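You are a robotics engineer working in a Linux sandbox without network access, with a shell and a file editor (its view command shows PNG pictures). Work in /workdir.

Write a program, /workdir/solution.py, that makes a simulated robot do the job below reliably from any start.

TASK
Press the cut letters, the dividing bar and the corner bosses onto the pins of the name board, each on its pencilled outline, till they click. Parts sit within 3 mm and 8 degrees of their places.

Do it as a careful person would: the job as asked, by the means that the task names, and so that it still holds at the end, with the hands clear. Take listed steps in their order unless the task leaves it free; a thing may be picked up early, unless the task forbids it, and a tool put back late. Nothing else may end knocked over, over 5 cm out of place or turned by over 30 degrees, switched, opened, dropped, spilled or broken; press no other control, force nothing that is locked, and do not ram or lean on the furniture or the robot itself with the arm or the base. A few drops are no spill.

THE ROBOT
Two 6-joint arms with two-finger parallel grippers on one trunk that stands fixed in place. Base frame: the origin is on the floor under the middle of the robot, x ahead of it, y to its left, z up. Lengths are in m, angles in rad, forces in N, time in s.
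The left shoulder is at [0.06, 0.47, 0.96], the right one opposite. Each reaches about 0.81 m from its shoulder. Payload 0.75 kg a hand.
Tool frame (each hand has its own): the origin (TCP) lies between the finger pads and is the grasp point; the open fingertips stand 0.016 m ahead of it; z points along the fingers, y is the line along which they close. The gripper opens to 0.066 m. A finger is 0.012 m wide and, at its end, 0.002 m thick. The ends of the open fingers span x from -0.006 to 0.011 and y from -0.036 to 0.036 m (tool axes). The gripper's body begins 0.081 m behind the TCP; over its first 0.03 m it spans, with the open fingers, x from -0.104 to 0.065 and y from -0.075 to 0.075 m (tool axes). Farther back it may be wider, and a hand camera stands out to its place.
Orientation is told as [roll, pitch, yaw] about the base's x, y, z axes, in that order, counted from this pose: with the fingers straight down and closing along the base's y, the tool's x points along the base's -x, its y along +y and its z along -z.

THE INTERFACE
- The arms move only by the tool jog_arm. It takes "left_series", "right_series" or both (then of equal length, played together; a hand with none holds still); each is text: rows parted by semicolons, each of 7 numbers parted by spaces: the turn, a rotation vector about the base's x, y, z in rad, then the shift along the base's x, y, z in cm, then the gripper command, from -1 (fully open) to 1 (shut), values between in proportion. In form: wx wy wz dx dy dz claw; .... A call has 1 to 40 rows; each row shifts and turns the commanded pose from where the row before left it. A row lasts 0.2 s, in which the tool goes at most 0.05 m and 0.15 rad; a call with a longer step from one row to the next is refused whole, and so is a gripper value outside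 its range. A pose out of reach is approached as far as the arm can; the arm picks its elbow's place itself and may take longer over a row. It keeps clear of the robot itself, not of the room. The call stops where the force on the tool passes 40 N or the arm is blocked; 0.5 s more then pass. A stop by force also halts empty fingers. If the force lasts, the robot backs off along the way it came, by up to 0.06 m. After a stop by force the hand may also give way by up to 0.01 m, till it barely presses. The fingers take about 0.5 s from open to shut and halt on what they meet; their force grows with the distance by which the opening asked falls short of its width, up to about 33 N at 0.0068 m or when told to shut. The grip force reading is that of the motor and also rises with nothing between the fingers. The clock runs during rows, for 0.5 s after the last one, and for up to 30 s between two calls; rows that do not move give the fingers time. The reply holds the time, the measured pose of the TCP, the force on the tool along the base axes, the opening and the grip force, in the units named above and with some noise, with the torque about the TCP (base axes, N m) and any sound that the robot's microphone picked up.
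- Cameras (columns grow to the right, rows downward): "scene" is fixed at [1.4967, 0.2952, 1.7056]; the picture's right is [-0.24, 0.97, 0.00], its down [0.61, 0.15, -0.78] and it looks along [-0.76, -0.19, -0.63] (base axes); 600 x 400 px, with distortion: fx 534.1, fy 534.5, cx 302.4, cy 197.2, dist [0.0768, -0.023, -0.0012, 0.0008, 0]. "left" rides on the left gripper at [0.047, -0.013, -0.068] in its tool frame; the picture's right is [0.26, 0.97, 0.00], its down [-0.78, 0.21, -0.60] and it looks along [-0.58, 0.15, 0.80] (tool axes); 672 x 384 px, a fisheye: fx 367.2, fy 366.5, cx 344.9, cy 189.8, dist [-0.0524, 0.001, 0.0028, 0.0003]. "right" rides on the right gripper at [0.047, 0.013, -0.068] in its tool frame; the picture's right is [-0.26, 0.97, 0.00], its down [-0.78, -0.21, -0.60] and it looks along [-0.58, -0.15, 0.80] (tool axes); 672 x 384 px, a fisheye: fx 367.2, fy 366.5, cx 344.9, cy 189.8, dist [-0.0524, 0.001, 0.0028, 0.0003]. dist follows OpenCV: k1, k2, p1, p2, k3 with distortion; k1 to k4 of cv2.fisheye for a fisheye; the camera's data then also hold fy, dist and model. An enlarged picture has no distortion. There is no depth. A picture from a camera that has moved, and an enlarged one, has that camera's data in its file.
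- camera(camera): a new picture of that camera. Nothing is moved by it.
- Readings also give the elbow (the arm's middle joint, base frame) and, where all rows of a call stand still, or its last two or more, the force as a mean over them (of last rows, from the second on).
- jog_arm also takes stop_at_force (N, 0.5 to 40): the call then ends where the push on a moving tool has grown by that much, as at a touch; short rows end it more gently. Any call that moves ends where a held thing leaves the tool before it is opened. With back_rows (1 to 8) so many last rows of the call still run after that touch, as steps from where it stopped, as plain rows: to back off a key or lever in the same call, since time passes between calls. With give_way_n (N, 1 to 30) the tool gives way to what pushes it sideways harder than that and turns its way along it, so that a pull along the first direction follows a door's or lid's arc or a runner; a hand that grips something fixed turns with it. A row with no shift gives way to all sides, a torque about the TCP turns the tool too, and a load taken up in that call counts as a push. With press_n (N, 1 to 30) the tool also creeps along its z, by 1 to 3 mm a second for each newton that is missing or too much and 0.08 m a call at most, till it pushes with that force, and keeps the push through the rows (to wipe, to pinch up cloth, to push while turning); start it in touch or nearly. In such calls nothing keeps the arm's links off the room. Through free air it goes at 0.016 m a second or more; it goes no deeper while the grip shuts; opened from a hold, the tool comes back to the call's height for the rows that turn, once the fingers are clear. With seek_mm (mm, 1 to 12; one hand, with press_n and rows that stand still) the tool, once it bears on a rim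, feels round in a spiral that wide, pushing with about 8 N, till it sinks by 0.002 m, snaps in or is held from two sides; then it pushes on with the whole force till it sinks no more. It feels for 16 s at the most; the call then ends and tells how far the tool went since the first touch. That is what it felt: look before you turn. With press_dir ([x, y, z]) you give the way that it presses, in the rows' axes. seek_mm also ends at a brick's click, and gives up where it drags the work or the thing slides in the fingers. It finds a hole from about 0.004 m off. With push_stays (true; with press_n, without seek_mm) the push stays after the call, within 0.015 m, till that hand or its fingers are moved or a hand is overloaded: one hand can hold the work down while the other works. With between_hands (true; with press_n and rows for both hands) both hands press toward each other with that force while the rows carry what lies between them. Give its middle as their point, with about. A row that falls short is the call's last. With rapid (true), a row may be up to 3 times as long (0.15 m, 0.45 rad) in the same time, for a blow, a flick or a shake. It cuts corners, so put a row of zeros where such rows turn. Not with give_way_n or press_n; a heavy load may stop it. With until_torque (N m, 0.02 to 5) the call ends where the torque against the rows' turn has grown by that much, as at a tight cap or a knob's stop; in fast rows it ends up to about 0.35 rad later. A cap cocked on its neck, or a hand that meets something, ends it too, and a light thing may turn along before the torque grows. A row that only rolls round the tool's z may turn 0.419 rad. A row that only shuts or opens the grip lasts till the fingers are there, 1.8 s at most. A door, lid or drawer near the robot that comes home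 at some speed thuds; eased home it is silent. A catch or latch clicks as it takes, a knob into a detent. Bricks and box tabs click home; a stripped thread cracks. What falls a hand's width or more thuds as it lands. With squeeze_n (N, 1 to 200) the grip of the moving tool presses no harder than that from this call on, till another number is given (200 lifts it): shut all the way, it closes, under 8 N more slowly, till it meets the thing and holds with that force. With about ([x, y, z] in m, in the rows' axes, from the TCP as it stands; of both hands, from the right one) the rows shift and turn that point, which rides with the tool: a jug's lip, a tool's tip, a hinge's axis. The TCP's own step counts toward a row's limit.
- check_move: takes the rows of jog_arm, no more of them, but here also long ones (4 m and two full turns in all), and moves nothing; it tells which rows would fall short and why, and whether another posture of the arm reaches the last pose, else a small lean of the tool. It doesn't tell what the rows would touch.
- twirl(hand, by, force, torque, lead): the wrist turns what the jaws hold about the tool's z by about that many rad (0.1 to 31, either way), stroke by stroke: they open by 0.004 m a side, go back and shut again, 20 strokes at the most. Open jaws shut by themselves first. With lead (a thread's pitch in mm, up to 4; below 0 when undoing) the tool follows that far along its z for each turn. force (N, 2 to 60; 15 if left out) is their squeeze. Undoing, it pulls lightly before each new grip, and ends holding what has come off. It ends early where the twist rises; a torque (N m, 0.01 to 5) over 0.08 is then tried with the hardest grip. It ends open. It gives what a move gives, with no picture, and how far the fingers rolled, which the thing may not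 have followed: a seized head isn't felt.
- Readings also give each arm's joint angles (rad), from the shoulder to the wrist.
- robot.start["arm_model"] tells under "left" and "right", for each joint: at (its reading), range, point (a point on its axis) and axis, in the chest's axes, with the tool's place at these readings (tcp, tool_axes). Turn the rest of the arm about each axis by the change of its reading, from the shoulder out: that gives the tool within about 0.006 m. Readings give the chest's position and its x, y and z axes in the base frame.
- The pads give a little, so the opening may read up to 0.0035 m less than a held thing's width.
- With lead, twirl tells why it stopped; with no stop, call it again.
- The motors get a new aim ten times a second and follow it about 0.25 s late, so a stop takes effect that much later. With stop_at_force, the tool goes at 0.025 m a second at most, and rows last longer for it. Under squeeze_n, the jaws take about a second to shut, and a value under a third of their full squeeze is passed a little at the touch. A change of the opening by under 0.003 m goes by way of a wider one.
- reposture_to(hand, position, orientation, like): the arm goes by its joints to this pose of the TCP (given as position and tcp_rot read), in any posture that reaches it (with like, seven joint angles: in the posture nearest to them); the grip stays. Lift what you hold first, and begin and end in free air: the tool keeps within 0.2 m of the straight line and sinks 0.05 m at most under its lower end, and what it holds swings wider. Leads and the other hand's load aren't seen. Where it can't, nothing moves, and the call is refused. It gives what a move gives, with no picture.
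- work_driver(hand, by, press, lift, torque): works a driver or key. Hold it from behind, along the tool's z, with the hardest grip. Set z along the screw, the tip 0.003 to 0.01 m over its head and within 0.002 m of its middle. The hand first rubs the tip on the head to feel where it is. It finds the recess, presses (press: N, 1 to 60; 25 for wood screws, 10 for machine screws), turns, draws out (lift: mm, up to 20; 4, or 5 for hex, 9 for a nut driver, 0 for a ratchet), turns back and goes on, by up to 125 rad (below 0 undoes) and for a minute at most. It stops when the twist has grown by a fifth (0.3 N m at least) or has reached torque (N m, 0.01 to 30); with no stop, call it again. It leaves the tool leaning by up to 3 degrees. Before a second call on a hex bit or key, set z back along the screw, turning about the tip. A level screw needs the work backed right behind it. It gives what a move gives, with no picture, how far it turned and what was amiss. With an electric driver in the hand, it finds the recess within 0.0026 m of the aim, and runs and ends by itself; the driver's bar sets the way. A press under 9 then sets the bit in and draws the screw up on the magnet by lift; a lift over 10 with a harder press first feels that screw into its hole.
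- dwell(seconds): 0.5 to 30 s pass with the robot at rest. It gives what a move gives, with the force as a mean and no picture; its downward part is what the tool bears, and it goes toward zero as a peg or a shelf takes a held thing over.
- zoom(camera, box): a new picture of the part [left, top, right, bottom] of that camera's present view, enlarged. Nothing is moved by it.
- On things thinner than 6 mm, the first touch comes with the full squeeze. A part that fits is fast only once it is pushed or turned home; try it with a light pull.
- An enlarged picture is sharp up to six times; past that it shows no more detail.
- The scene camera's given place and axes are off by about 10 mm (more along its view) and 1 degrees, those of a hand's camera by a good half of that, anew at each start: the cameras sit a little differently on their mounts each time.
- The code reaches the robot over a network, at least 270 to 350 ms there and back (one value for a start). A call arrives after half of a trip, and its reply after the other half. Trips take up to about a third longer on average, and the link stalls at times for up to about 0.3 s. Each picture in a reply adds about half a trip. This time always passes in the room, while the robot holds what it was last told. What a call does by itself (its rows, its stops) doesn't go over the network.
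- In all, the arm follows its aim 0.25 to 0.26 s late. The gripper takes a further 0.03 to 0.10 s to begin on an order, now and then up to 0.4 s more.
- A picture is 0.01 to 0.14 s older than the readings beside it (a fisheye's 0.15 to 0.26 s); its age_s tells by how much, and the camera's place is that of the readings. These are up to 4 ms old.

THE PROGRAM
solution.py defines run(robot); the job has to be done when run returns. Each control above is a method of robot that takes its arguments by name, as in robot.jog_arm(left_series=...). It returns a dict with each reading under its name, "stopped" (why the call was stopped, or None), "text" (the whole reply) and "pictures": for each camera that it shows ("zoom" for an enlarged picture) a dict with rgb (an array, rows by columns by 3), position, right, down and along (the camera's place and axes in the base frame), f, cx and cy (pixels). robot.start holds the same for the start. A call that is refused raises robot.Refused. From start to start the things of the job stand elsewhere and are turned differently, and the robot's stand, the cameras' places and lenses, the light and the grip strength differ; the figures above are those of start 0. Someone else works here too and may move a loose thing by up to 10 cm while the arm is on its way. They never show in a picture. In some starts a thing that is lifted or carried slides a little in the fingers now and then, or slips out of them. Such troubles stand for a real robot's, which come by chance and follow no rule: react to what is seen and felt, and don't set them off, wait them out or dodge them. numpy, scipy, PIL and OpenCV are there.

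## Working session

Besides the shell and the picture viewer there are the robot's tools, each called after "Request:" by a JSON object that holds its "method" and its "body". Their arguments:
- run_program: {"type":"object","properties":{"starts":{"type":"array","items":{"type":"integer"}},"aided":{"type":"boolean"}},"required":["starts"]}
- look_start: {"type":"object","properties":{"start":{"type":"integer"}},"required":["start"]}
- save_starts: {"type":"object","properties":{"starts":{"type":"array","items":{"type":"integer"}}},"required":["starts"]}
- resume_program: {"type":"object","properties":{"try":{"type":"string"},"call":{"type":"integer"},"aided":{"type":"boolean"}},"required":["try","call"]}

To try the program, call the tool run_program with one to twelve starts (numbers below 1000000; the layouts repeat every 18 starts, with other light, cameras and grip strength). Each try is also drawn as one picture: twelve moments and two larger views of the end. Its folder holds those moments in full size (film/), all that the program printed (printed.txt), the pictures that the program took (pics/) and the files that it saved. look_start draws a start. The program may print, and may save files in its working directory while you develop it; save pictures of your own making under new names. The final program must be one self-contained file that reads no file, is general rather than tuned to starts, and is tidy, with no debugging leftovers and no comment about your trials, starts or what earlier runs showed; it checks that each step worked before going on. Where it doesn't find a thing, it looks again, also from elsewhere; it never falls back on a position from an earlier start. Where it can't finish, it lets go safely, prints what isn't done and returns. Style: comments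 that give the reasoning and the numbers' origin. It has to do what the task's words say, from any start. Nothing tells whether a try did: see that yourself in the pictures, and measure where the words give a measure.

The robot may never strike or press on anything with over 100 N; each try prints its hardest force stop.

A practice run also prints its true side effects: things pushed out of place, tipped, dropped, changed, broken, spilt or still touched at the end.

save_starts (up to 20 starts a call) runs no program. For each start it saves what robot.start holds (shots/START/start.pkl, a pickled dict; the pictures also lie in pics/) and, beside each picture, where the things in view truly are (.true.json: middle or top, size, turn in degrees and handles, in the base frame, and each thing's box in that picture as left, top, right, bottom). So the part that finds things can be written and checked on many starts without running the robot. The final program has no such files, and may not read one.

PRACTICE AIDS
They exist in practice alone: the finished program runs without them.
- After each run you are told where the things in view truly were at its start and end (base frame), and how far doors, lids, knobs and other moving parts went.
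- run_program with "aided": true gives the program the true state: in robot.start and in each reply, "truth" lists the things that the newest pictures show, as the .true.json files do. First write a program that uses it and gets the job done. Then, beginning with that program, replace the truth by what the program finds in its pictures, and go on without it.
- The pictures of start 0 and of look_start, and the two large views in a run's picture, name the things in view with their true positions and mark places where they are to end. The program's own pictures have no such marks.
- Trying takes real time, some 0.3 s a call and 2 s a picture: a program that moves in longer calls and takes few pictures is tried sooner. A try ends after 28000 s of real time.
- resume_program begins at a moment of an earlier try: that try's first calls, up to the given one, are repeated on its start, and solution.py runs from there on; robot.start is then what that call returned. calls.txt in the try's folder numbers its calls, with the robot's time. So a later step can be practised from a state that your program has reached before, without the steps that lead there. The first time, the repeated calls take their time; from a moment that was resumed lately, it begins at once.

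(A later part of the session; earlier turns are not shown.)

```bash
cd /workdir; cat src/70_planning.py src/60_grips.py; cat dev/x_drops.py dev/x_topple.py; cat dev/build.py dev/ed.py
```

```text
# ---------------------------------------------------------------------------------------------
# Planning. A part is held the same way from where it lies to where it goes. Where no grip suits
# both ends, or one arm can't reach both, it is laid down on the way and taken up anew.
# ---------------------------------------------------------------------------------------------

# Costs are in points: 1 is a slight drawback, and a plan above NO_GOOD isn't tried.
SHUN_COST, NEAR_COST, RELAY_COST, DRAG_COST, HIT_COST, NO_GOOD = 2.0, 3.0, 5.0, 12.0, 40.0, 150.0
ROOM_TO_TAKE, ROOM_TO_LEAVE = 12 * MM, 5 * MM       # how much wider than a part the fingers open


def posture_cost(joints, fine):
    """Near a straight elbow or wrist, the joints' jitter grows to more than a pin hole forgives.

    The shoulder's range ends at 1.22 rad, but it can bind from 1.15 on, and pressing needs room.
    """
    _, shoulder, elbow, roll, pitch, twist = np.moveaxis(joints, -1, 0)
    cost = ((np.maximum((1.15 if fine else 0.85) - elbow, 0) / 0.17) ** 2
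            + (np.maximum((0.7 if fine else 0.5) - pitch, 0) / 0.15) ** 2
            + (np.maximum(shoulder - 1.1, 0) / 0.03) ** 2
            + (np.maximum(np.abs(twist) - 2.55, 0) / 0.3) ** 2 + 0.05 * np.abs(twist))
    within = ((elbow > 0.5) & (elbow < 2.9) & (pitch > 0.3) & (pitch < 2.05) & (np.abs(roll) < 2.2)
              & (np.abs(twist) < 2.95) & (np.abs(shoulder) < 1.205))
    return np.where(within, cost, np.inf)


class Leg:
    """One carry: the part is gripped at start @ grip and let go at board @ goal @ grip.

    `place` is the index in PLACES where the goal is one, and None at a stop on the way. With a
    `width` of 0 the part isn't pinched but dragged.
    """

    def __init__(self, cost, arm, part, grip, width, start, goal, place):
        self.cost, self.arm, self.part, self.grip, self.width = cost, arm, part, grip, width
        self.start, self.goal, self.place = start, goal, place


class Bench:
    """What lies where, and how a part can be brought to its place."""

    def __init__(self, survey, arms):
        self.survey, self.arms = survey, arms
        self.loose, self.seated = [], {}        # parts in the room; parts by their index in PLACES
        self.failed = []                        # legs that went wrong; the like of them is shunned
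        self.clutter = np.zeros(MAP_SIZE, np.float32)
        self.table_top = np.zeros(MAP_SIZE, np.float32)     # 1 between things seen lying on it

    def free_places(self, shape):
        return [index for index, place in enumerate(PLACES) if place[0] is shape and index not in self.seated]

    def seated_parts(self):
        return [Part(part.shape, self.survey.board() @ part.pose) for part in self.seated.values()]

    def parts(self):
        return self.seated_parts() + self.loose

    def obstacles(self):
        """The height over the table of what has nothing to do with the job."""
        raster = self.clutter.copy()
        raster[:round((BEAM_FRONT - BENCH_LOW[0]) / MM)] = BEAM_TOP - self.survey.table()
        return raster

    def heights(self, without=None):
        """The height of all things over the table, but for one part."""
        raster, board = self.obstacles(), self.survey.board()
        paint(raster, [board_outline(board)], BOARD_THICKNESS)
        for pin in carry(board, PINS):
            paint(raster, [pin[:2] + ellipse(PIN_RADIUS, PIN_RADIUS, 8)], BOARD_THICKNESS + PIN_HEIGHT)
        for part in self.parts():
            if part is not without:
                top = carry(part.pose, part.shape.corners)[:, 2].max() - self.survey.table()
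                paint(raster, part.outlines()[:1], top)
        return raster

    def supports(self):
        """The height of what a part may be laid on: the table, the board and seated letters."""
        raster = self.table_top - 1
        paint(raster, [board_outline(self.survey.board())], BOARD_THICKNESS)
        for part in self.seated_parts():
            if part.shape.kind == RED:
                paint(raster, part.outlines(), BOARD_THICKNESS + PART_HEIGHT)
        return -widened(-raster, 2 * MM)

    def hub(self, arm):
        """The spot closest to the arm that is 25 mm inside the known table top."""
        spots = grid_points(5 * MM, 0.0)
        spots = spots[lookup(widened(1 - self.table_top, 25 * MM), spots) == 0]
        return spots[np.linalg.norm(spots - SHOULDER[arm.name], axis=1).argmin()]

    def grip_costs(self, arm, shape, pose, layers, room, fine=False):
        """The cost and the wrist roll of holding a part at this pose, by turn of the part and by grip."""
        grips = GRIPS[shape]
        tools = (pose @ frame(about(2, np.array(shape.turns))))[:, None] @ grips.poses
        joints = self.survey.joints_for(arm, tools)
        costs = posture_cost(joints, fine)
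        possible = np.isfinite(costs)
        if layers and possible.any():
            widths = np.broadcast_to(grips.widths, costs.shape)[possible]
            fingers = finger_sweep(widths + ROOM_TO_LEAVE, room - ROOM_TO_LEAVE)
            points = np.concatenate([carry_all(tools[possible], fingers),
                                     carry_all(tools[possible], BODY_POINTS) - 8 * MM * UP], 1)
            for layer, cost in zip(layers, (HIT_COST, NEAR_COST)):
                sunk = (lookup(layer, points) + self.survey.table() - points[..., 2]).max(1)
                costs[possible] += cost * ramp(sunk, -MM, 3 * MM)
            costs[possible] += np.where(points[..., 2].min(1) < self.survey.table() - 10 * MM, np.inf, 0)
        if fine and shape is BOSS:      # leaning far out over a corner, the fingers hide the board's rim
            board = self.survey.board()
            outwards = board[:3, :2] @ unit(np.sign(carry(inverse(board), pose[:3, 3])[:2]))
            costs += 8 * ramp(tools[..., :3, 2] @ outwards, 0.5, 0.58)
        return costs, joints[..., 5]

    def relay_spots(self, shape, heights):
        """Poses at which the part would lie level, firmly and clear of other things, and their costs."""
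        spots = grid_points(15 * MM, 0.0)
        reach = [np.linalg.norm((spots - shoulder)[..., :2], axis=-1) for shoulder in SHOULDER.values()]
        sparse = (np.indices(spots.shape[:2]) % 3 == 0).all(0)
        spots = spots[(lookup(self.table_top, spots) > 0)
                      & ((np.max(reach, 0) < 0.71) | sparse & (np.min(reach, 0) < 0.6))]
        yaws = np.arange(0, 2 * np.pi / len(shape.turns), min(10 * MM / shape.radius, 20 * DEG))
        poses = frame(about(2, yaws), spots[:, None]).reshape(-1, 4, 4)
        points = carry_all(poses, shape.underside)
        under, nearby = (lookup(widened(heights, room), points).max(1) for room in (4 * MM, 10 * MM))
        borne = np.abs(lookup(self.supports(), points) - under[:, None]) < 0.5 * MM
        # It lies firmly if, whichever way it might tip, it is borne well beyond its middle.
        outwards = (shape.underside - shape.underside.mean(0))[:, :2] @ ellipse(1, 1, 12).T
        firm = np.all([(borne & (beyond > 0.4 * beyond.max())).any(1) for beyond in outwards.T], 0)
        on_letters = under > BOARD_THICKNESS + MM       # where a letter is hard to make out
        costs = 1.0 * (under > 0) + (nearby > under + MM) + on_letters * (2 if shape in (BAR, BOSS) else 15)
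        for leg in self.failed:
            near = np.linalg.norm((poses - self.survey.board() @ leg.goal)[:, :2, 3], axis=1) < 25 * MM
            costs += SHUN_COST * near * (leg.part.shape is shape)
        return shifted(poses, np.outer(self.survey.table() + under, UP))[firm], costs[firm]

    def ends(self, part):
        """The free places of a part, and their poses; a fallen boss is turned where it lies.

        The hand can tip it by 80 degrees at a time. Let go at a tilt of 100 degrees it comes to lie
        on its side, and from 20 degrees it drops onto its base.
        """
        if isinstance(part.shape, Fallen):
            tilt = about(1, (-20 if part.shape is TOPPLED else -100) * DEG)
            end = frame(tilt, -(BOSS.corners @ tilt[2]).min() * UP) @ inverse(part.shape.boss_pose)
            return [None] * 18, [part.pose @ level(0, 0, 0, turn * 20 * DEG) @ end for turn in range(18)]
        places = self.free_places(part.shape)
        return places, [self.survey.board() @ PLACES[place][1] for place in places]

    def plan_drag(self, part, heights):
        """Shut fingertips on the near end of a flat part can draw it towards a shoulder."""
        shape, layer, legs = part.shape, widened(heights, 3 * MM), []
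        tops = carry(part.pose, shape.underside[shape.distance(shape.underside) < -3 * MM] + shape.height * UP)
        before = sum(leg.width == 0 and leg.part.shape is shape for leg in self.failed)
        for arm, side, length in itertools.product(self.arms, (-0.35, 0.35), (40 * MM, 20 * MM)):
            way = unit((SHOULDER[arm.name] - part.pose[:3, 3]) * (1, 1, 0))
            rotation = leaning(np.arctan2(-way[1], -way[0]) + side, 39 * DEG)
            tool = frame(rotation, tops[(tops @ way).argmax()] - rotation @ FINGER_TIP[0])
            points = np.vstack([carry(part.pose, shape.underside + 4 * MM * UP),
                                carry(tool, BODY_POINTS) - 8 * MM * UP])
            points = points + np.array([[[0.5]], [[1]]]) * length * way
            hit = (lookup(layer, points) + self.survey.table() > points[..., 2]).any()
            cost = DRAG_COST * (1 + before) + posture_cost(self.survey.joints_for(arm, tool), False) + HIT_COST * hit
            legs.append(Leg(cost - length / (20 * MM), arm, part, inverse(part.pose) @ tool, 0, part.pose,
                            inverse(self.survey.board()) @ shifted(part.pose, length * way), None))
        return min(legs, key=lambda leg: leg.cost)

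    def plan(self, part, with_relays):
        """The first leg of the cheapest way to a place of this part, and how soon it should go.

        Parts that lie far out or change hands go while the board is empty: the hand has to lean low
        over it for the first, and where both arms reach is mostly on it.
        """
        shape, flaws, heights = part.shape, GRIPS[part.shape].flaws, self.heights(part)
        layers = [widened(heights, MM), widened(heights, 4 * MM)]
        (places, homes), board = self.ends(part), self.survey.board()
        spots, spot_costs = self.relay_spots(shape, heights) if with_relays else ([], [])

        def table(poses, room, fine=False):
            """Costs by pose, arm and grip."""
            return np.array([[self.grip_costs(arm, shape, pose, layers, room, fine)[0].min(0) for arm in self.arms]
                             for pose in poses], np.float32)

        taking, ending = table([part.pose], ROOM_TO_TAKE), table(homes, ROOM_TO_LEAVE, True)
        middles = carry(part.pose, shape.underside[shape.distance(shape.underside) < -3 * MM] + shape.height * UP)
        taking += HIT_COST * any(other.pose[2, 3] > part.pose[2, 3] + 4 * MM and (       # it lies under another one
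            other.shape.distance(carry(inverse(other.pose), middles)) < 0).any() for other in self.loose)
        for leg in self.failed:
            if leg.part.shape is shape:
                alike = (GRIPS[shape].poses[:, :3, 1] @ leg.grip[:3, 1] > 0.97) & (
                    np.linalg.norm((GRIPS[shape].poses - leg.grip)[:, :3, 3], axis=1) < 2.5 * MM)
                unmoved = np.linalg.norm((leg.start - part.pose)[:3, 3]) < 20 * MM
                taking[0, self.arms.index(leg.arm)] += SHUN_COST * alike + SHUN_COST * unmoved
        ending = onward = ending + flaws
        if len(spots):
            passing = table(spots, ROOM_TO_TAKE)
            for _ in range(2):      # each round allows one more stop on the way
                rest = (passing + onward.min(0)).min((1, 2)) + spot_costs + RELAY_COST
                onward = np.concatenate([ending, passing + rest[:, None, None] + flaws / 2])
        total = taking + onward
        goal, arm, index = best = np.unravel_index(total.argmin(), total.shape)
        place, end = places[goal] if goal < len(places) else None, [*homes, *spots][goal]
        # A part that looks the same when turned is taken and put so that the wrist rolls little.
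        (first, first_roll), (last, last_roll) = (
            np.array(self.grip_costs(self.arms[arm], shape, *where))[..., index] for where in (
                (part.pose, layers, ROOM_TO_TAKE),
                (end, layers, ROOM_TO_TAKE) if place is None else (end, layers, ROOM_TO_LEAVE, True)))
        pairs = first[:, None] + last + 0.4 * np.abs(first_roll[:, None] - last_roll)
        start, end = (pose @ level(0, 0, 0, shape.turns[turn]) for pose, turn in zip(
            (part.pose, inverse(board) @ end), np.unravel_index(pairs.argmin(), pairs.shape)))
        one_arm = (taking.min((0, 2)) + ending.min((0, 2))).min()
        changes_hands = one_arm > taking.min() + ending.min() + RELAY_COST
        rank = (not over_board(board, part.pose[:3, 3]), taking.min() < 2, not changes_hands,
                ending.min() + min(total[best], 3))
        leg = Leg(total[best], self.arms[arm], part, GRIPS[shape].poses[index], GRIPS[shape].widths[index],
                  start, end, place)
        drag = self.plan_drag(part, heights) if shape.kind != BRASS else leg
        return drag if drag.cost < taking.min() else leg, rank

    def next_leg(self, parts):
        legs = []
        for leg, _ in sorted((self.plan(part, False) for part in parts), key=lambda plan: plan[1]):
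            legs.append(leg if leg.cost < RELAY_COST else self.plan(leg.part, True)[0])
            if legs[-1].cost < HIT_COST:
                break
        return min(legs, key=lambda leg: leg.cost)

    def reach_cost(self, board, places):
        """How awkward the postures at these places are, with the board like this."""
        def cost(arm, shape, home):
            costs = self.grip_costs(arm, shape, board @ home, None, 0, True)[0] + GRIPS[shape].flaws
            return costs[:, GRIPS[shape].plain].min(initial=NO_GOOD / 4)

        return sum(min(cost(arm, *place) for arm in self.arms) for place in places)

    def best_slide(self, places, slid, handle):
        """A shift of the board that brings these places within easy reach, or None.

        It is put no more than 33 mm from where it lay, and 23 mm towards the table's edge. Pressing
        makes it creep on by a millimetre a part, so from 37 mm it is drawn back. The line of the
        pull at the handle must pass near the board's middle, or it would turn.
        """
        board, others = self.survey.board(), self.clutter.copy()
        for part in self.loose:
            paint(others, [hull_of(carry(part.pose, part.shape.corners))], 1)
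        others, rim = widened(others, 8 * MM), trace([BOARD_CORNERS], 5 * MM)[:, :3]
        aims = [np.array([x, y, 0]) * MM for x, y in ((-23, 0), (-23, 23), (-23, -23), (-14, 30), (-14, -30),
                                                      (-23, 12), (-23, -12))]
        best, least = None, self.reach_cost(board, places) - 2
        if np.linalg.norm(slid) > 37 * MM:
            best = 31 * MM * unit(slid) - slid
            least = self.reach_cost(shifted(board, best), places) - 2
        for shift in aims - slid:
            blocked = any(lookup(others, carry(shifted(board, share * shift), rim)).any() for share in (0.5, 1))
            if least > 0 and not blocked and abs(np.cross(handle - board[:3, 3], shift)[2]) < 60 * MM * 33 * MM:
                cost = self.reach_cost(shifted(board, shift), places)
                if cost < least:
                    best, least = shift, cost
        return best


# ---------------------------------------------------------------------------------------------
# Where a part can be pinched.
# ---------------------------------------------------------------------------------------------

PINCH = np.array([1.1, 0, 13.5]) * MM       # the middle of the fingertips, in the tool frame


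def find_pinches(shape, short):
    """Rows of x, y, heading, width and flaw; the fingers close across the heading.

    A pinch is good where the two fingertips meet the walls squarely and opposite each other, so
    that closing doesn't turn the part, and near the middle, so that pressing doesn't tip it.
    With `short`, pinches about that far short of the middle are sought.
    """
    if shape is BAR:    # anywhere between its holes, though the far one gets harder to aim
        return np.array([(x * MM, 0, 0, 12 * MM, (x / 35) ** 2) for x in (-50, -25, 0, 25, 50)])
    points, tangents = shape.outline[:, :2], shape.outline[:, 3:5]
    middle, rows = shape.holes[:, :2].mean(0), []
    for heading in np.arange(0, 360 / len(shape.turns), 5) * DEG:
        axes = about(2, heading)[:2, :2]
        along, across = (points @ axes).T
        best = None
        for offset in middle @ axes[:, 0] + np.arange(-16, 17) * MM:
            strip = np.flatnonzero(np.abs(along - offset) < 4 * MM)
            swept = (along > offset - 14 * MM) & (along < offset + 7 * MM)
            if len(strip) < 4:
                continue
            ends = strip[[across[strip].argmin(), across[strip].argmax()]]
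            width = np.diff(across[ends])[0]
            skew = np.abs(tangents[ends] @ axes[:, 1]).max()
            # The finger above the tip stands back by 0.1 mm a mm; more of the part must not stick out.
            beyond = (np.abs(across - across[ends].mean()) - width / 2
                      - 0.1 * np.maximum(offset - along - 4 * MM, 0))[swept].max()
            flats = [along[strip][np.abs(across[strip] - across[end]) < 0.1 * MM] for end in ends]
            apart = max(flats[0].min() - flats[1].max(), flats[1].min() - flats[0].max(), 0)
            off_middle = offset + short - middle @ axes[:, 0]
            flaw = ((skew / 0.25) ** 2 + (apart / width / 0.12) ** 2 + (off_middle / (12 * MM)) ** 2
                    + (max(beyond, 0) / (0.5 * MM)) ** 2)
            if 10 * MM < width < 54 * MM and flaw < 3 and (best is None or flaw < best[-1]):
                best = (*(axes @ (offset, across[ends].mean())), heading, width, flaw)
        if best:
            rows.append(best)
    return np.array(rows)


def grip_pose(pinch, lean):
    """The tool's pose in the part's frame. At 7.5 mm the fingertips stay 2 to 4 mm off the ground."""
    rotation = leaning(pinch[2], lean)
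    return frame(rotation, np.r_[pinch[:2], 7.5 * MM] - rotation @ PINCH)


def between_pads(held, grip):
    """The nearest pose, in the tool frame, that shut fingers allow: they centre and square the part."""
    pinch = frame(position=PINCH)
    free = change_between(pinch, held @ grip @ pinch) * (0, 1, 0, 1, 0, 1)
    return pinch @ nudge(free) @ inverse(grip @ pinch)


class Grips:
    """All the ways to hold a shape.

    The hand leans to reach farther. For the last 15 mm it also pinches the part's near end and
    leans till its bracket is 10 mm off the table; that is kept for when nothing else will do.
    """
    LEANS, STRETCHED = np.array([10, 17, 24, 30, 35, 39]) * DEG, np.array([39, 43, 46]) * DEG

    def __init__(self, shape):
        rows = list(itertools.product(find_pinches(shape, 0), self.LEANS))
        self.plain = slice(len(rows))
        rows += itertools.product(find_pinches(shape, min(0.4 * shape.radius, 12 * MM)), self.STRETCHED)
        self.poses = np.array([grip_pose(*row) for row in rows])
        self.widths = np.array([pinch[3] for pinch, _ in rows])
        self.flaws = np.array([pinch[4] + abs(lean - 28 * DEG) / (30 * DEG) for pinch, lean in rows])
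        self.flaws[self.plain.stop:] += 4


GRIPS = {shape: Grips(shape) for shape in (*SHAPES.values(), TOPPLED, UPTURNED)}

# Points all over a finger's lower end, as rows of x, y, z and the share of the way from its pad to
# its back; and points along the underside of the hand's body.
FINGER_POINTS = np.array([(*np.array([(1 - u) * (1 - v), (1 - u) * v, u * (1 - v), u * v])
                           @ (FINGER_TIP + FINGER_TAPER * length * MM), v)
                          for length in (0, 5, 10, 16, 24) for u in np.linspace(0, 1, 4) for v in (0, 0.5, 1)])
BODY_POINTS = np.array([(x, y * half, z) for y in np.linspace(-1, 1, 7) for x, half, z in (
    (-104, 40, -102), (-70, 57, -92), (-35, 75, -81), (15, 75, -81), (65, 75, -81), (65, 35, -55))]) * MM


def finger_sweep(openings, further):
    """For each opening, points (tool frame) in the space that the fingers sweep in opening further."""
    one = FINGER_POINTS[:, :3] + (openings[:, None] + further * FINGER_POINTS[:, 3])[..., None] * (0, 0.5, 0)
    return np.concatenate([one, one * (1, -1, 1)], -2)



# dev harness: the whole job, with own deliberate drops on the first carry of some parts
import zlib
RNG = np.random.default_rng(0); DROPPED = {}; P_DROP = 0.55
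def truth_of(robot):
    t = robot.camera(camera='scene').get('truth') or []
    t = t['things'] if isinstance(t, dict) else t
    return [(k['name'].split()[-1], [round(v * 1e3) for v in k['centre']], k.get('tilt', 0)) for k in t if k.get('tilt', 0) > 1 or k['centre'][2] > 0.762]
_carry0 = Hand.carry_to
def _carry(h, goal, height):
    shape = h.part.shape; follow = h.arm.follow; calls = [0]
    limit = {BOSS: 3, BAR: 2}.get(shape, 1)
    if DROPPED.get(shape, 0) >= limit or isinstance(shape, Fallen) or RNG.random() > (0.8 if shape in (BOSS, BAR) else P_DROP):
        return _carry0(h, goal, height)
    def f(path):
        calls[0] += 1
        if calls[0] != 2 or len(path) < 3: return follow(path)
        DROPPED[shape] = DROPPED.get(shape, 0) + 1
        k = int(len(path) * RNG.uniform(0.45, 1.0)); k = min(max(k, 1), len(path) - 1)
        follow(path[:k]); h.arm.set_opening(h.arm.opening + 8 * MM); follow(path[k:k + 1]); h.arm.open_to(0)
        tr('DROP', shape.name, truth_of(h.arm.robot))
    h.arm.follow = f
    try: return _carry0(h, goal, height)
    finally: del h.arm.follow
Hand.carry_to = _carry
_run1 = run
def run(robot):
    global RNG
    RNG = np.random.default_rng(zlib.crc32(robot.start['pictures']['scene']['rgb'].tobytes()))
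    _run1(robot)

# dev harness: drags, then own deliberate drops and topples of the bosses, then the normal recovery
def truth_of(robot, what):
    t = robot.camera(camera='scene').get('truth') or []
    t = t['things'] if isinstance(t, dict) else t
    return [([round(v * 1e3) for v in k['centre']], k['yaw'], k['tilt']) for k in t if what in k['name']]
def _run0(robot):
    job = Job(robot); job.prepare(); b = job.bench
    far = sorted([p for p in b.loose if p.shape.kind != BRASS], key=lambda p: -min(np.linalg.norm((p.pose[:3, 3] - s)[:2]) for s in SHOULDER.values()))
    for part in far[:DRAGS]:
        leg = b.plan_drag(part, b.heights(part)); tr('DRAG', part.shape.name, leg.cost)
        if leg.cost > 30: continue
        before = part.pose; want = (job.survey.board() @ leg.goal - before)[:2, 3]
        hand = job.use(leg.arm)
        try:
            hand.approach(leg); before = part.pose; hand.drag(leg); tr('  F', hand.arm.force)
            hand.travel(hand.joints_for(shifted(job.survey.board() @ leg.goal @ leg.grip, 0.04 * UP)))
            _, part.pose = hand.see_lying(hand.look(), part.shape, job.survey.board() @ leg.goal)
            tr('DRAGGED', want * 1e3, (part.pose - before)[:3, 3] * 1e3, yaw_of(inverse(before) @ part.pose) / DEG)
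        except Trouble as e: tr('DRAG trouble', e)
    if DRAGS: job.take_stock(*job.scene(True))
    for i, part in enumerate([p for p in b.loose if p.shape is BOSS]):
        leg = b.next_leg([part]); hand = job.use(leg.arm); arm = hand.arm
        try:
            if not hand.approach(leg): continue
            hand.take(leg); hand.rise(46 * MM)
            t = hand.tool(); way = unit((SHOULDER[arm.name] - t[:3, 3]) * (1, 1, 0))
            if i < 2:
                arm.set_opening(0.04); arm.follow(hand.joints_for(shifted(t, np.outer([0.02, 0.04], way))))
            else:
                c = frame(position=(t @ hand.held)[:3, 3] + 8 * MM * UP)
                turn = 72 * DEG if i == 2 else 55 * DEG
                path = [shifted(c @ frame(turned(t[:3, 1] * a * turn)) @ inverse(c) @ t, way * a * 0.0) for a in np.linspace(0.1, 1, 14)]
                if tilt_of(path[0]) < tilt_of(t): path = [c @ frame(turned(-t[:3, 1] * a * turn)) @ inverse(c) @ t for a in np.linspace(0.1, 1, 14)]
                q = hand.joints_for(np.array(path)); ok = np.isfinite(posture_cost(q, False))
                q = q[:len(q) if ok.all() else max(ok.argmin(), 1)]; tr('TURN', len(q))
                arm.follow(q)
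                if i == 2: hand.settle_at(shifted(hand.tool(), -35 * MM * UP), 1)
                arm.open_to(0.04)
            hand.part = hand.held = None; hand.rise(0.02)
        except Trouble as e:
            tr('TOPPLE trouble', e); hand.put_back(leg.start)
    job.take_stock(*job.scene(True)); tr('TRUTH', truth_of(robot, 'boss'))
    job.missing = lambda m=job.missing: m()
    job.finish({BRASS})
    for hand in job.hands.values(): hand.park()
    job.report()
DRAGS = 2
import glob,sys,os
os.chdir(os.path.dirname(os.path.abspath(__file__)))
open('../src/20_shapes.py','w').write(open('../src/20_shapes.py.in').read().replace('@LETTERS@',open('letters.txt').read()))
s=''.join(open(f).read() for f in sorted(glob.glob('../src/*.py')))
open('sol.py','w').write(s)
if len(sys.argv)>1:
    open('../solution.py','w').write((s+''.join(open(f).read() for f in sys.argv[1:] if f!='final')).rstrip()+'\n')
def sub(path, old, new, count=1):
    s=open(path).read()
    assert s.count(old)>=1, (path, old[:60])
    assert count!=1 or s.count(old)==1, (path, 'multi', old[:60])
    open(path,'w').write(s.replace(old,new))
def between(path, a, b, new):
    s=open(path).read()
    assert s.count(a)==1,(path,a,s.count(a))
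    i=s.index(a); j=s.index(b,i) if b else len(s)
    open(path,'w').write(s[:i]+new+s[j:])
F,S,V,M,N,A,U,G,P,H,J=['/workdir/src/'+n for n in '10_frames.py 20_shapes.py.in 30_vision.py 33_map.py 35_finding.py 40_arm.py 50_survey.py 60_grips.py 70_planning.py 80_hand.py 90_job.py'.split()]
```

```bash
cd /workdir; cat src/30_vision.py src/33_map.py; sed -n 1,219p src/20_shapes.py.in
```

```text
# ---------------------------------------------------------------------------------------------
# Seeing: the edges that a model should show are looked for in a picture, and its pose is fitted.
# ---------------------------------------------------------------------------------------------

class Picture:
    """An enlarged picture, which is a plain pinhole view."""

    def __init__(self, data):
        self.rgb = np.float32(data['rgb'])
        self.f, self.centre = data['f'], np.array([data['cx'], data['cy']])
        self.told = camera_pose(data)
        self.blind = np.zeros(self.rgb.shape[:2], np.uint8)

    def project(self, points):
        """Pixels of points given in the camera's frame."""
        return points[..., :2] / np.maximum(points[..., 2:], 1e-3) * self.f + self.centre

    def colours(self, pixels):
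        """Colours at an (n, m, 2) array of pixels; NaN outside the picture."""
        return cv2.remap(self.rgb, np.float32(np.clip(pixels, -9, 9999)), None, cv2.INTER_LINEAR,
                         borderMode=cv2.BORDER_CONSTANT, borderValue=(np.nan,) * 3)

    def holds(self, pixels, border=3):
        size = np.array(self.rgb.shape[1::-1])
        column, row = np.moveaxis(np.int32(np.clip(pixels, 0, size - 1)), -1, 0)
        return ((pixels >= border) & (pixels < size - border)).all(-1) & (self.blind[row, column] == 0)

    def cover(self, corners):
        """Leave out what lies behind the convex body with these corners (camera's frame)."""
        hull = cv2.convexHull(np.int32(np.clip(self.project(corners), -5000, 5000)))
        cv2.fillConvexPoly(self.blind, hull, 1)


def enlarge(robot, camera, middle, half):
    """The zoom tool's reply for a window of the undistorted view, in units of the focal length."""
    lens = robot.start['pictures'][camera]
    height, width = lens['rgb'].shape[:2]
    corners = np.array(middle) + np.outer((-1, 1), (half, half * (1 if camera != 'scene' else 2 / 3)))
    radius, k = np.linalg.norm(corners, axis=1, keepdims=True) + 1e-9, lens['dist']
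    bent = np.arctan(radius) if lens['model'] == 'fisheye' else radius
    pixels = (corners / radius * bent * (1 + k[0] * bent ** 2 + k[1] * bent ** 4) * lens['f']
              + (lens['cx'], lens['cy']))
    box = np.clip(pixels, [(0, 0), (20, 20)], [(width - 20, height - 20), (width, height)])
    return robot.zoom(camera=camera, box=[int(round(value)) for value in box.ravel()])


def camera_pose(data):
    u, _, v = np.linalg.svd(np.column_stack([data['right'], data['down'], data['along']]))
    return frame(u @ v, data['position'])


# Colour measures that don't depend on brightness. Typical values of redness: letter 0.5, letter
# in glare 0 to 0.3, table 0.04, board -0.05. Of brassiness: boss 0.6, table 0.2, board 0.06.
def redness(c):
    return (c[..., 0] - 2 * c[..., 1] + c[..., 2]) / (c.sum(-1) + 30)


def blueness(c):
    return (c[..., 2] - c[..., 0]) / (c.sum(-1) + 30)


def brassiness(c):
    return (c[..., 1] - c[..., 2]) / (c[..., 1] + c[..., 2] + 20)


def paleness(c):
    return c.min(-1) / (c.max(-1) + 15)


def plausibility(kind, inner, outer):
    """How well the colours on the two sides of an edge suit its kind (0 to 1)."""
    bright_in, bright_out = inner.mean(-1), outer.mean(-1)
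    if kind == PENCIL:
        return (ramp(np.minimum(paleness(inner), paleness(outer)), 0.5, 0.65)
                * ramp(np.minimum(bright_in, bright_out), 65, 90))
    if kind == BOARD_RIM:
        return (ramp(paleness(inner), 0.5, 0.65) * ramp(bright_in - bright_out, 5, 25)
                * ramp(paleness(inner) - paleness(outer), 0.02, 0.12))
    if kind == BRASS:
        return ramp(brassiness(inner) - brassiness(outer), 0.03, 0.15)
    if kind == DARK:
        return ramp(bright_out - bright_in, 8, 30) * ramp(-inner.max(-1), -150, -110)
    glare = ramp(inner.min(-1), 130, 180) * ramp(inner[..., 2] - outer[..., 2], 10, 40)
    if kind == RED:
        return np.maximum(ramp(redness(inner) - redness(outer), 0.02, 0.1), 0.6 * glare)
    if kind == BLUE:
        return np.maximum(ramp(blueness(inner) - blueness(outer), 0.03, 0.12), 0.6 * glare)
    # CREASE: a top face meets its own wall or a hole, both darker and of the part's colour.
    return (ramp(bright_in - bright_out, 2, 10)
            * ramp(np.maximum(redness(outer), blueness(outer)), 0.08, 0.2))


def edge_candidates(picture, pixels, normals, kinds, step):
    """The four likeliest edges along each normal: their offsets (pixels) and weights."""
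    ticks = np.arange(-30, 31)
    colours = picture.colours(pixels[:, None] + (normals * step[:, None])[:, None] * ticks[:, None])
    inside = ndimage.minimum_filter1d(np.isfinite(colours[..., 0]), 11, axis=1)
    colours = np.nan_to_num(colours)
    light = ndimage.gaussian_filter1d(colours.mean(-1), 4, axis=1) + 25
    slope = ndimage.gaussian_filter1d(colours, 1.8, axis=1, order=1) * 4.5
    grey = slope.mean(-1, keepdims=True)
    # Shadows change brightness only, so a change of hue counts for more.
    strength = np.sqrt(0.5 * grey[..., 0] ** 2 + ((slope - grey) ** 2).sum(-1)) / light
    line, brass = kinds == PENCIL, kinds == BRASS
    strength[line] = ndimage.gaussian_filter1d(colours[line].mean(-1), 2, axis=1,
                                               order=2) * 40 / light[line]
    strength[brass] = ndimage.gaussian_filter1d(-brassiness(colours[brass]), 1.8, axis=1,
                                                order=1) * 7
    before, after = np.roll(strength, 1, 1), np.roll(strength, -1, 1)
    weight = ((strength > before) & (strength >= after) & inside) * ramp(strength, 0.05, 0.25)
    weight[:, :5] = weight[:, -5:] = 0
    for kind in np.unique(kinds):
        rows, gap = kinds == kind, 5 if kind == PENCIL else 4
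        weight[rows] *= plausibility(kind, np.roll(colours[rows], gap, 1),
                                     np.roll(colours[rows], -gap, 1))
    offset = ticks + (after - before) / (2 * np.maximum(2 * strength - before - after, 1e-6))
    best = np.argsort(-weight, axis=1)[:, :4]
    return (np.take_along_axis(offset, best, 1) * step[:, None],
            np.take_along_axis(weight, best, 1))


class Fit:
    """A model's pose in a camera's frame, its covariance, and the edges (mm) that bear it out."""

    def __init__(self, pose, cov, found, expected):
        self.pose, self.cov, self.found = pose, cov, found
        self.share = found / max(expected, 1)


def fit(picture, model, guess, prior, windows=(2, 1, 0.5, 0.25), start=None, stride=1):
    """Fit the pose of a model, near a guess whose covariance is `prior`.

    model(pose) gives the edges in view as rows of point, tangent and kind. Each edge point is
    drawn to the picture's edges within a window (mm) that narrows from pass to pass, so clutter
    first averages out and is then left out.
    """
    pose = guess if start is None else start
    stiffness = np.linalg.inv(prior)
    information, found, expected = stiffness, 0.0, 0
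    for window in windows:
        edges = model(pose)[::stride]
        if window > 0.6:
            edges = edges[edges[:, 6] != CREASE]
        seen = carry(pose, edges[:, :3])
        keep = picture.holds(picture.project(seen)) & (seen[:, 2] > 0.02)
        edges, seen = edges[keep], seen[keep]
        if len(edges) < 6:
            return Fit(pose, prior, 0.0, 0)
        pixels, scale = picture.project(seen), picture.f / seen[:, 2]
        along = unit(picture.project(carry(pose, edges[:, :3] + 1e-4 * edges[:, 3:6])) - pixels)
        normals = np.c_[-along[:, 1], along[:, 0]]
        push = np.c_[normals, -(normals * seen[:, :2]).sum(1) / seen[:, 2]] * scale[:, None]
        push = push @ pose[:3, :3]
        jacobian = np.c_[np.cross(edges[:, :3], push), push]
        sigma = np.maximum(window * MM * scale, 0.7)
        step = np.maximum(np.maximum(sigma / 9, 0.5), 0.11 * MM * scale * (edges[:, 6] == PENCIL))
        offsets, weights = edge_candidates(picture, pixels, normals, edges[:, 6], step)
        away, change = change_between(guess, pose), np.zeros(6)
        for _ in range(5):
            near = weights * np.exp(
                -0.5 * ((offsets - (jacobian @ change)[:, None]) / sigma[:, None]) ** 2)
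            mass = near.sum(1) + 1e-9
            # Neighbouring points err alike, so each counts as if it were a whole window off.
            trust = mass / (mass + 0.2) / sigma ** 2 * stride
            information = jacobian.T @ (jacobian * trust[:, None]) + stiffness
            change = np.linalg.solve(information, jacobian.T @ (
                trust * (near * offsets).sum(1) / mass) - stiffness @ away)
        pose = pose @ nudge(change)
        found, expected = np.minimum(mass, 1).sum() * stride, len(edges) * stride
    return Fit(pose, np.linalg.inv(information), found, expected)


def search(picture, model, guess, prior, radius, pitch, turns=(0.0,), windows=(1.5, 1, 0.5, 0.25), start=None):
    """Like fit, but tried from a grid of shifts (and turns) in the model's own plane."""
    ticks = np.arange(-round(radius / pitch), round(radius / pitch) + 1) * pitch
    middle = guess if start is None else start
    starts = [middle @ level(x, y, 0, turn) for x in ticks for y in ticks for turn in turns
              if np.hypot(x, y) <= radius + pitch / 2]
    edges = model(guess)
    stride = max(1, len(edges) // 150)
    rough = [fit(picture, lambda _: edges, guess, prior, (pitch / MM / 2, 1.2), pose, stride)
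             for pose in starts]
    rough.sort(key=lambda result: -result.found)
    fine = [fit(picture, model, guess, prior, windows, result.pose) for result in rough[:4]]
    return max(fine, key=lambda result: result.found)


# ---------------------------------------------------------------------------------------------
# Maps of the bench: rasters over all that the arms can reach, rows along x and columns along y.
# ---------------------------------------------------------------------------------------------

BENCH_LOW, BENCH_HIGH = np.array([0.15, -0.75]), np.array([0.9, 0.85])
MAP_SIZE = tuple(np.int32(np.round((BENCH_HIGH - BENCH_LOW) / MM)))     # one cell is a millimetre


def grid_points(cell, height):
    x, y = np.meshgrid(*(np.arange(a, b - cell / 2, cell) for a, b in zip(BENCH_LOW, BENCH_HIGH)),
                       indexing='ij')
    return np.dstack([x, y, np.full(x.shape, height)])


def lookup(raster, points):
    cell = np.int32((points[..., :2] - BENCH_LOW) / MM + 0.5)
    return raster[np.clip(cell[..., 0], 0, MAP_SIZE[0] - 1), np.clip(cell[..., 1], 0, MAP_SIZE[1] - 1)]


def paint(raster, loops, value):
    cv2.fillPoly(raster, [np.int32((loop[:, :2] - BENCH_LOW)[:, ::-1] / MM * 16) for loop in loops],
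                 float(value), shift=4)


def widened(raster, radius):
    return cv2.dilate(raster, cv2.getStructuringElement(cv2.MORPH_ELLIPSE, (2 * round(radius / MM) + 1,) * 2))


def board_outline(board):
    return carry(board, np.c_[BOARD_CORNERS, np.zeros(4)])


def map_clutter(picture, camera, board, parts, table_top):
    """How high other things stand over the table at the most.

    What hasn't the colour of the known table top is some thing. It can't reach higher than where
    its column still falls inside that patch of the picture. Patches on the robot's side are floor.
    """
    table, cell = board[2, 3] - BOARD_THICKNESS, 4 * MM
    picture.cover(carry(inverse(camera), np.vstack([board_outline(board) - depth * UP
                                                    for depth in (-PIN_HEIGHT, BOARD_THICKNESS)])))
    for part in parts:
        picture.cover(carry(inverse(camera) @ part.pose, part.shape.corners))
    picture.blind = cv2.dilate(picture.blind, np.ones((9, 9), np.uint8))
    rgb = cv2.GaussianBlur(picture.rgb, (0, 0), 1.5)
    points = grid_points(cell, table)

    def sample(values, height):
        pixels = picture.project(carry(inverse(camera), points + height * UP))
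        return cv2.remap(np.float32(values), np.float32(pixels), None, cv2.INTER_NEAREST)

    known = (lookup(table_top, points) > 0) & (sample(picture.blind == 0, 0) > 0)
    foreign = np.zeros(picture.blind.shape, bool)
    for measure in (redness, brassiness):       # each varies by about 0.04 over the table
        foreign |= np.abs(measure(rgb) - np.median(sample(measure(rgb), 0)[known])) > 0.09
    foreign = cv2.morphologyEx(np.uint8(foreign & (picture.blind == 0)), cv2.MORPH_CLOSE,
                               np.ones((13, 13), np.uint8))
    standing = sample(foreign, 0) > 0
    labels, _ = ndimage.label(standing)
    near_side = points[..., 0] < points[known][:, 0].min()
    standing = ndimage.binary_opening(standing & ~np.isin(labels, labels[near_side]))
    heights = np.zeros(standing.shape, np.float32)
    for height in np.arange(1, 21) * 6 * MM:
        heights[standing] = height
        standing &= sample(foreign, height) > 0
    return cv2.resize(heights, MAP_SIZE[::-1], interpolation=cv2.INTER_NEAREST)


# ---------------------------------------------------------------------------------------------
# The drawing of the name board and its parts, measured from enlarged pictures of the pencilled
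# outlines and pins, scaled by the board's 320 x 190 mm. The board's frame lies in the middle of its
# top face, x along the writing; a part's frame lies in the middle of its underside.
# ---------------------------------------------------------------------------------------------

BOARD_HALF = np.array([160, 95]) * MM
BOARD_THICKNESS = 12 * MM
PART_HEIGHT = 12 * MM
PIN_HEIGHT, PIN_RADIUS = 9.5 * MM, 1.5 * MM

# Pin holes in mm; outlines in tenths of a mm, the outer one anticlockwise, inner ones clockwise.
@LETTERS@
# Which shape belongs where on the board (mm).
LAYOUT = [('aa', -81.4, 39.1), ('na', -17.3, 47.0), ('o', 34.5, 36.6), ('da', 85.9, 47.0),
          ('ni', -101.0, -47.5), ('la', -41.1, -54.9), ('ya', 38.3, -47.1), ('o', 109.3, -57.4),
          ('bar', 0, 0),
          ('boss', -146, 80), ('boss', 146, 80), ('boss', -146, -80), ('boss', 146, -80)]

# Kinds of edge, by what lies on their two sides.
PENCIL, BOARD_RIM, RED, BLUE, BRASS, DARK, CREASE = range(7)


def ellipse(a, b, count=72):
    angles = np.arange(count) * 2 * np.pi / count
    return np.c_[a * np.cos(angles), b * np.sin(angles)]


def hull_of(points):
    return points[cv2.convexHull(np.float32(points[:, :2]), returnPoints=False)[:, 0]]


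def trace(loops, spacing=MM):
    """Evenly spaced points on closed loops, and the tangents there, at height zero."""
    rows = []
    for loop in loops:
        loop = np.vstack([loop, loop[:1]])
        length = np.r_[0, np.cumsum(np.linalg.norm(np.diff(loop, axis=0), axis=1))]
        at = np.linspace(0, length[-1], max(8, round(length[-1] / spacing)), endpoint=False)
        here, ahead, behind = (
            np.column_stack([np.interp((at + d) % length[-1], length, loop[:, 0]),
                             np.interp((at + d) % length[-1], length, loop[:, 1]), 0 * at])
            for d in (0, spacing / 3, -spacing / 3))
        rows.append(np.c_[here, unit(ahead - behind)])
    return np.vstack(rows)


def of_kind(rows, kind, height=0.0):
    return np.c_[rows[:, :2], rows[:, 2] + height, rows[:, 3:6], np.full(len(rows), kind)]


def silhouette(corners, eye, kind):
    """The outline of the convex body with these corners, as seen from the eye."""
    ahead = unit(corners.mean(0) - eye)
    side = unit(np.cross(ahead, (0.6, 0.8, 0.01)))
    rays = (corners - eye) @ np.column_stack([side, np.cross(ahead, side), ahead])
    hull = corners[cv2.convexHull(np.float32(rays[:, :2] / rays[:, 2:] * 1e3), clockwise=True,
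                                  returnPoints=False)[:, 0]]
    sides = np.roll(hull, -1, 0) - hull
    across = sides - np.outer(sides @ ahead, ahead)
    length = np.r_[0, np.cumsum(np.linalg.norm(across, axis=1) + 1e-9)]
    at = np.arange(0.3 * MM, length[-1], 0.7 * MM)
    index = np.searchsorted(length, at) - 1
    share = (at - length[index]) / np.diff(length)[index]
    return of_kind(np.c_[hull[index] + sides[index] * share[:, None], unit(sides[index])], kind)


class Shape:
    """A flat part with upright walls. `turns` are the turns that leave it as it is."""
    CELL = 0.25 * MM
    height = PART_HEIGHT

    def __init__(self, name, loops, holes, kind, turns=(0.0,)):
        self.name, self.loops, self.kind, self.turns = name, loops, kind, turns
        self.upright = self
        self.holes = np.c_[np.array(holes) * MM, np.zeros(len(holes))]
        self.outline = trace(loops)
        self.hole_rims = trace([hole[:2] + ellipse(1.7 * MM, -1.7 * MM) for hole in self.holes])
        self.corners = np.vstack([self.outline[:, :3], self.outline[:, :3] + self.height * UP])
        self.radius = np.linalg.norm(loops[0], axis=1).max()
        self.lever = max(np.linalg.norm(self.holes, axis=1).max(), 3 * MM)
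        self.half = np.abs(loops[0]).max(0) + 25 * MM
        solid = np.zeros(np.int32(2 * self.half / self.CELL)[::-1], np.uint8)
        cv2.fillPoly(solid, [np.int32((loop + self.half) / self.CELL * 16) for loop in loops],
                     1, shift=4)
        self.distances = (ndimage.distance_transform_edt(1 - solid)
                          - ndimage.distance_transform_edt(solid)) * self.CELL
        inner = self.outline[::4, :3] + np.cross(UP, self.outline[::4, 3:]) * 5 * MM
        self.underside = np.vstack([self.outline[::4, :3], inner[self.distance(inner) < 0][::2]])

    def distance(self, points):
        """Distance from the outline in plan, below zero inside; about 25 mm at the most."""
        cell = np.int32((points[..., :2] + self.half) / self.CELL + 0.5)
        rows, columns = self.distances.shape
        return self.distances[np.clip(cell[..., 1], 0, rows - 1),
                              np.clip(cell[..., 0], 0, columns - 1)]

    def hides(self, points, eye, margin=0.7 * MM):
        """Which of the points lie behind the part, seen from the eye (all in the part's frame)."""
        hidden = np.zeros(len(points), bool)
        for height in np.linspace(0, self.height, 7):
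            share = (height - points[:, 2]) / (eye[2] - points[:, 2])
            crossing = points + (eye - points) * share[:, None]
            hidden |= (share > 1e-3) & (self.distance(crossing) < margin)
        return hidden

    def edges(self, eye):
        """Walls that face the eye end at their foot and show a crease on top; others end on top.

        Within 15 degrees of edge-on, a glossy wall only mirrors the ground, so it doesn't count.
        """
        points, tangents = self.outline[:, :3], self.outline[:, 3:]
        facing = (np.cross(tangents, UP) * unit(eye - points)).sum(1) > np.sin(15 * DEG)
        wall = self.outline[facing]
        return np.vstack([of_kind(self.outline[~facing], self.kind, self.height),
                          of_kind(wall[~self.hides(wall[:, :3], eye, -0.3 * MM)], self.kind),
                          of_kind(np.vstack([wall, self.hole_rims]), CREASE, self.height)])

    def model(self, pose):
        return self.edges(inverse(pose)[:3, 3])


class Boss(Shape):
    """A brass cylinder with a domed top and a blind hole below."""
    height = 17 * MM
    # Radius and height of rings on it. It is 19 mm across, but its colour ends a little inside.
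    PROFILE = np.array([(9.25, 0), (9.25, 10), (8.9, 12.1), (7.8, 13.9), (6.1, 15.4), (3.6, 16.5),
                        (0.5, 17)]) * MM

    def __init__(self):
        super().__init__('boss', [ellipse(9.5 * MM, 9.5 * MM)], [(0, 0)], BRASS,
                         np.arange(0, 360, 5) * DEG)
        self.corners = np.vstack([np.c_[ellipse(r, r, 48), np.full(48, z)]
                                  for r, z in self.PROFILE])

    def edges(self, eye):
        """Seen from above, its wall only mirrors the ground and the dome makes the outline."""
        from_above = unit(eye)[2] > np.cos(22 * DEG)
        return silhouette(self.corners[48:] if from_above else self.corners, eye, BRASS)


class Fallen(Shape):
    """A boss that isn't on its base. `boss_pose` is the boss's frame in this shape's frame."""

    def __init__(self, name, boss, boss_pose, turns):
        corners = carry(boss_pose, boss.corners)
        self.height = corners[:, 2].max()
        super().__init__(name, [hull_of(corners)[:, :2]], [(0, 0)], BRASS, turns)
        self.corners, self.upright, self.boss_pose = corners, boss, boss_pose

    def edges(self, eye):
        """Upside down it looks much as it does upright, but for its hole; so that is traced closely."""
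        outline = silhouette(self.corners, eye, BRASS)
        hole = of_kind(trace([ellipse(1.7 * MM, 1.7 * MM)], 0.15 * MM), DARK, self.height)
        return np.vstack([outline, hole]) if self is UPTURNED else outline


def make_shapes():
    shapes = {}
    for name, letter in LETTERS.items():
        loops = [np.array([pair.split(',') for pair in loop.split()], float) * 0.1 * MM
                 for loop in letter['loops']]
        shapes[name] = Shape(name, loops, letter['holes'], RED)
    ring = [ellipse(18.55 * MM, 16.45 * MM), ellipse(7.9 * MM, -7 * MM)]
    shapes['o'] = Shape('o', ring, [(-13.26, 0), (13.26, 0)], RED, (0.0, np.pi))
    corner = ellipse(5 * MM, 5 * MM, 32)        # the bar is 190 x 12 mm with rounded corners
    bar = np.vstack([corner[np.arange(8 * k, 8 * k + 9) % 32] + np.array([x, y]) * MM
                     for k, (x, y) in enumerate([(90, 1), (-90, 1), (-90, -1), (90, -1)])])
    shapes['bar'] = Shape('bar', [bar], [(-80, 0), (80, 0)], BLUE, (0.0, np.pi))
    shapes['boss'] = Boss()
    return shapes


SHAPES = make_shapes()
BAR, BOSS = SHAPES['bar'], SHAPES['boss']
TOPPLED = Fallen('toppled boss', BOSS, frame(about(1, -np.pi / 2), np.array([6.5, 0, 9.25]) * MM), (0.0,))
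UPTURNED = Fallen('upturned boss', BOSS, frame(about(1, np.pi), BOSS.height * UP), BOSS.turns)
PLACES = [(SHAPES[name], level(x * MM, y * MM)) for name, x, y in LAYOUT]
PINS = np.vstack([carry(home, shape.holes) for shape, home in PLACES])
BOARD_CORNERS = BOARD_HALF * [(-1, -1), (1, -1), (1, 1), (-1, 1)]


def moved(edges, pose):
    return np.c_[carry(pose, edges[:, :3]), edges[:, 3:6] @ pose[:3, :3].T, edges[:, 6]]


BOARD_EDGES = np.vstack([of_kind(trace([BOARD_CORNERS], 1.5 * MM), BOARD_RIM)]
                        + [moved(of_kind(shape.outline, PENCIL), home) for shape, home in PLACES])


class Part:
    """A piece of some shape at a pose: in the room, or on the board where it is seated."""

    def __init__(self, shape, pose):
        self.shape, self.pose = shape, pose

    def outlines(self):
        return [carry(self.pose, np.c_[loop, np.zeros(len(loop))]) for loop in self.shape.loops]


def over_board(board, point):
    return (np.abs(carry(inverse(board), point)[:2]) < BOARD_HALF).all()


def board_model(seated, in_front=()):
    """The board's edges with parts seated on it; parts in front (camera's frame) hide some."""
    def model(pose):
        eye = inverse(pose)[:3, 3]
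        edges = [BOARD_EDGES] + [moved(part.shape.model(pose @ part.pose), part.pose) for part in seated]
        owner = np.repeat(np.arange(-1, len(seated)), [len(rows) for rows in edges])
        edges = np.vstack(edges)
        keep = np.ones(len(edges), bool)
        for index, part in enumerate([*seated, *in_front]):
            back = inverse(part.pose) @ (np.eye(4) if index < len(seated) else pose)
            keep &= (owner == index) | ~part.shape.hides(carry(back, edges[:, :3]), carry(back, eye))
        return edges[keep]
    return model
```

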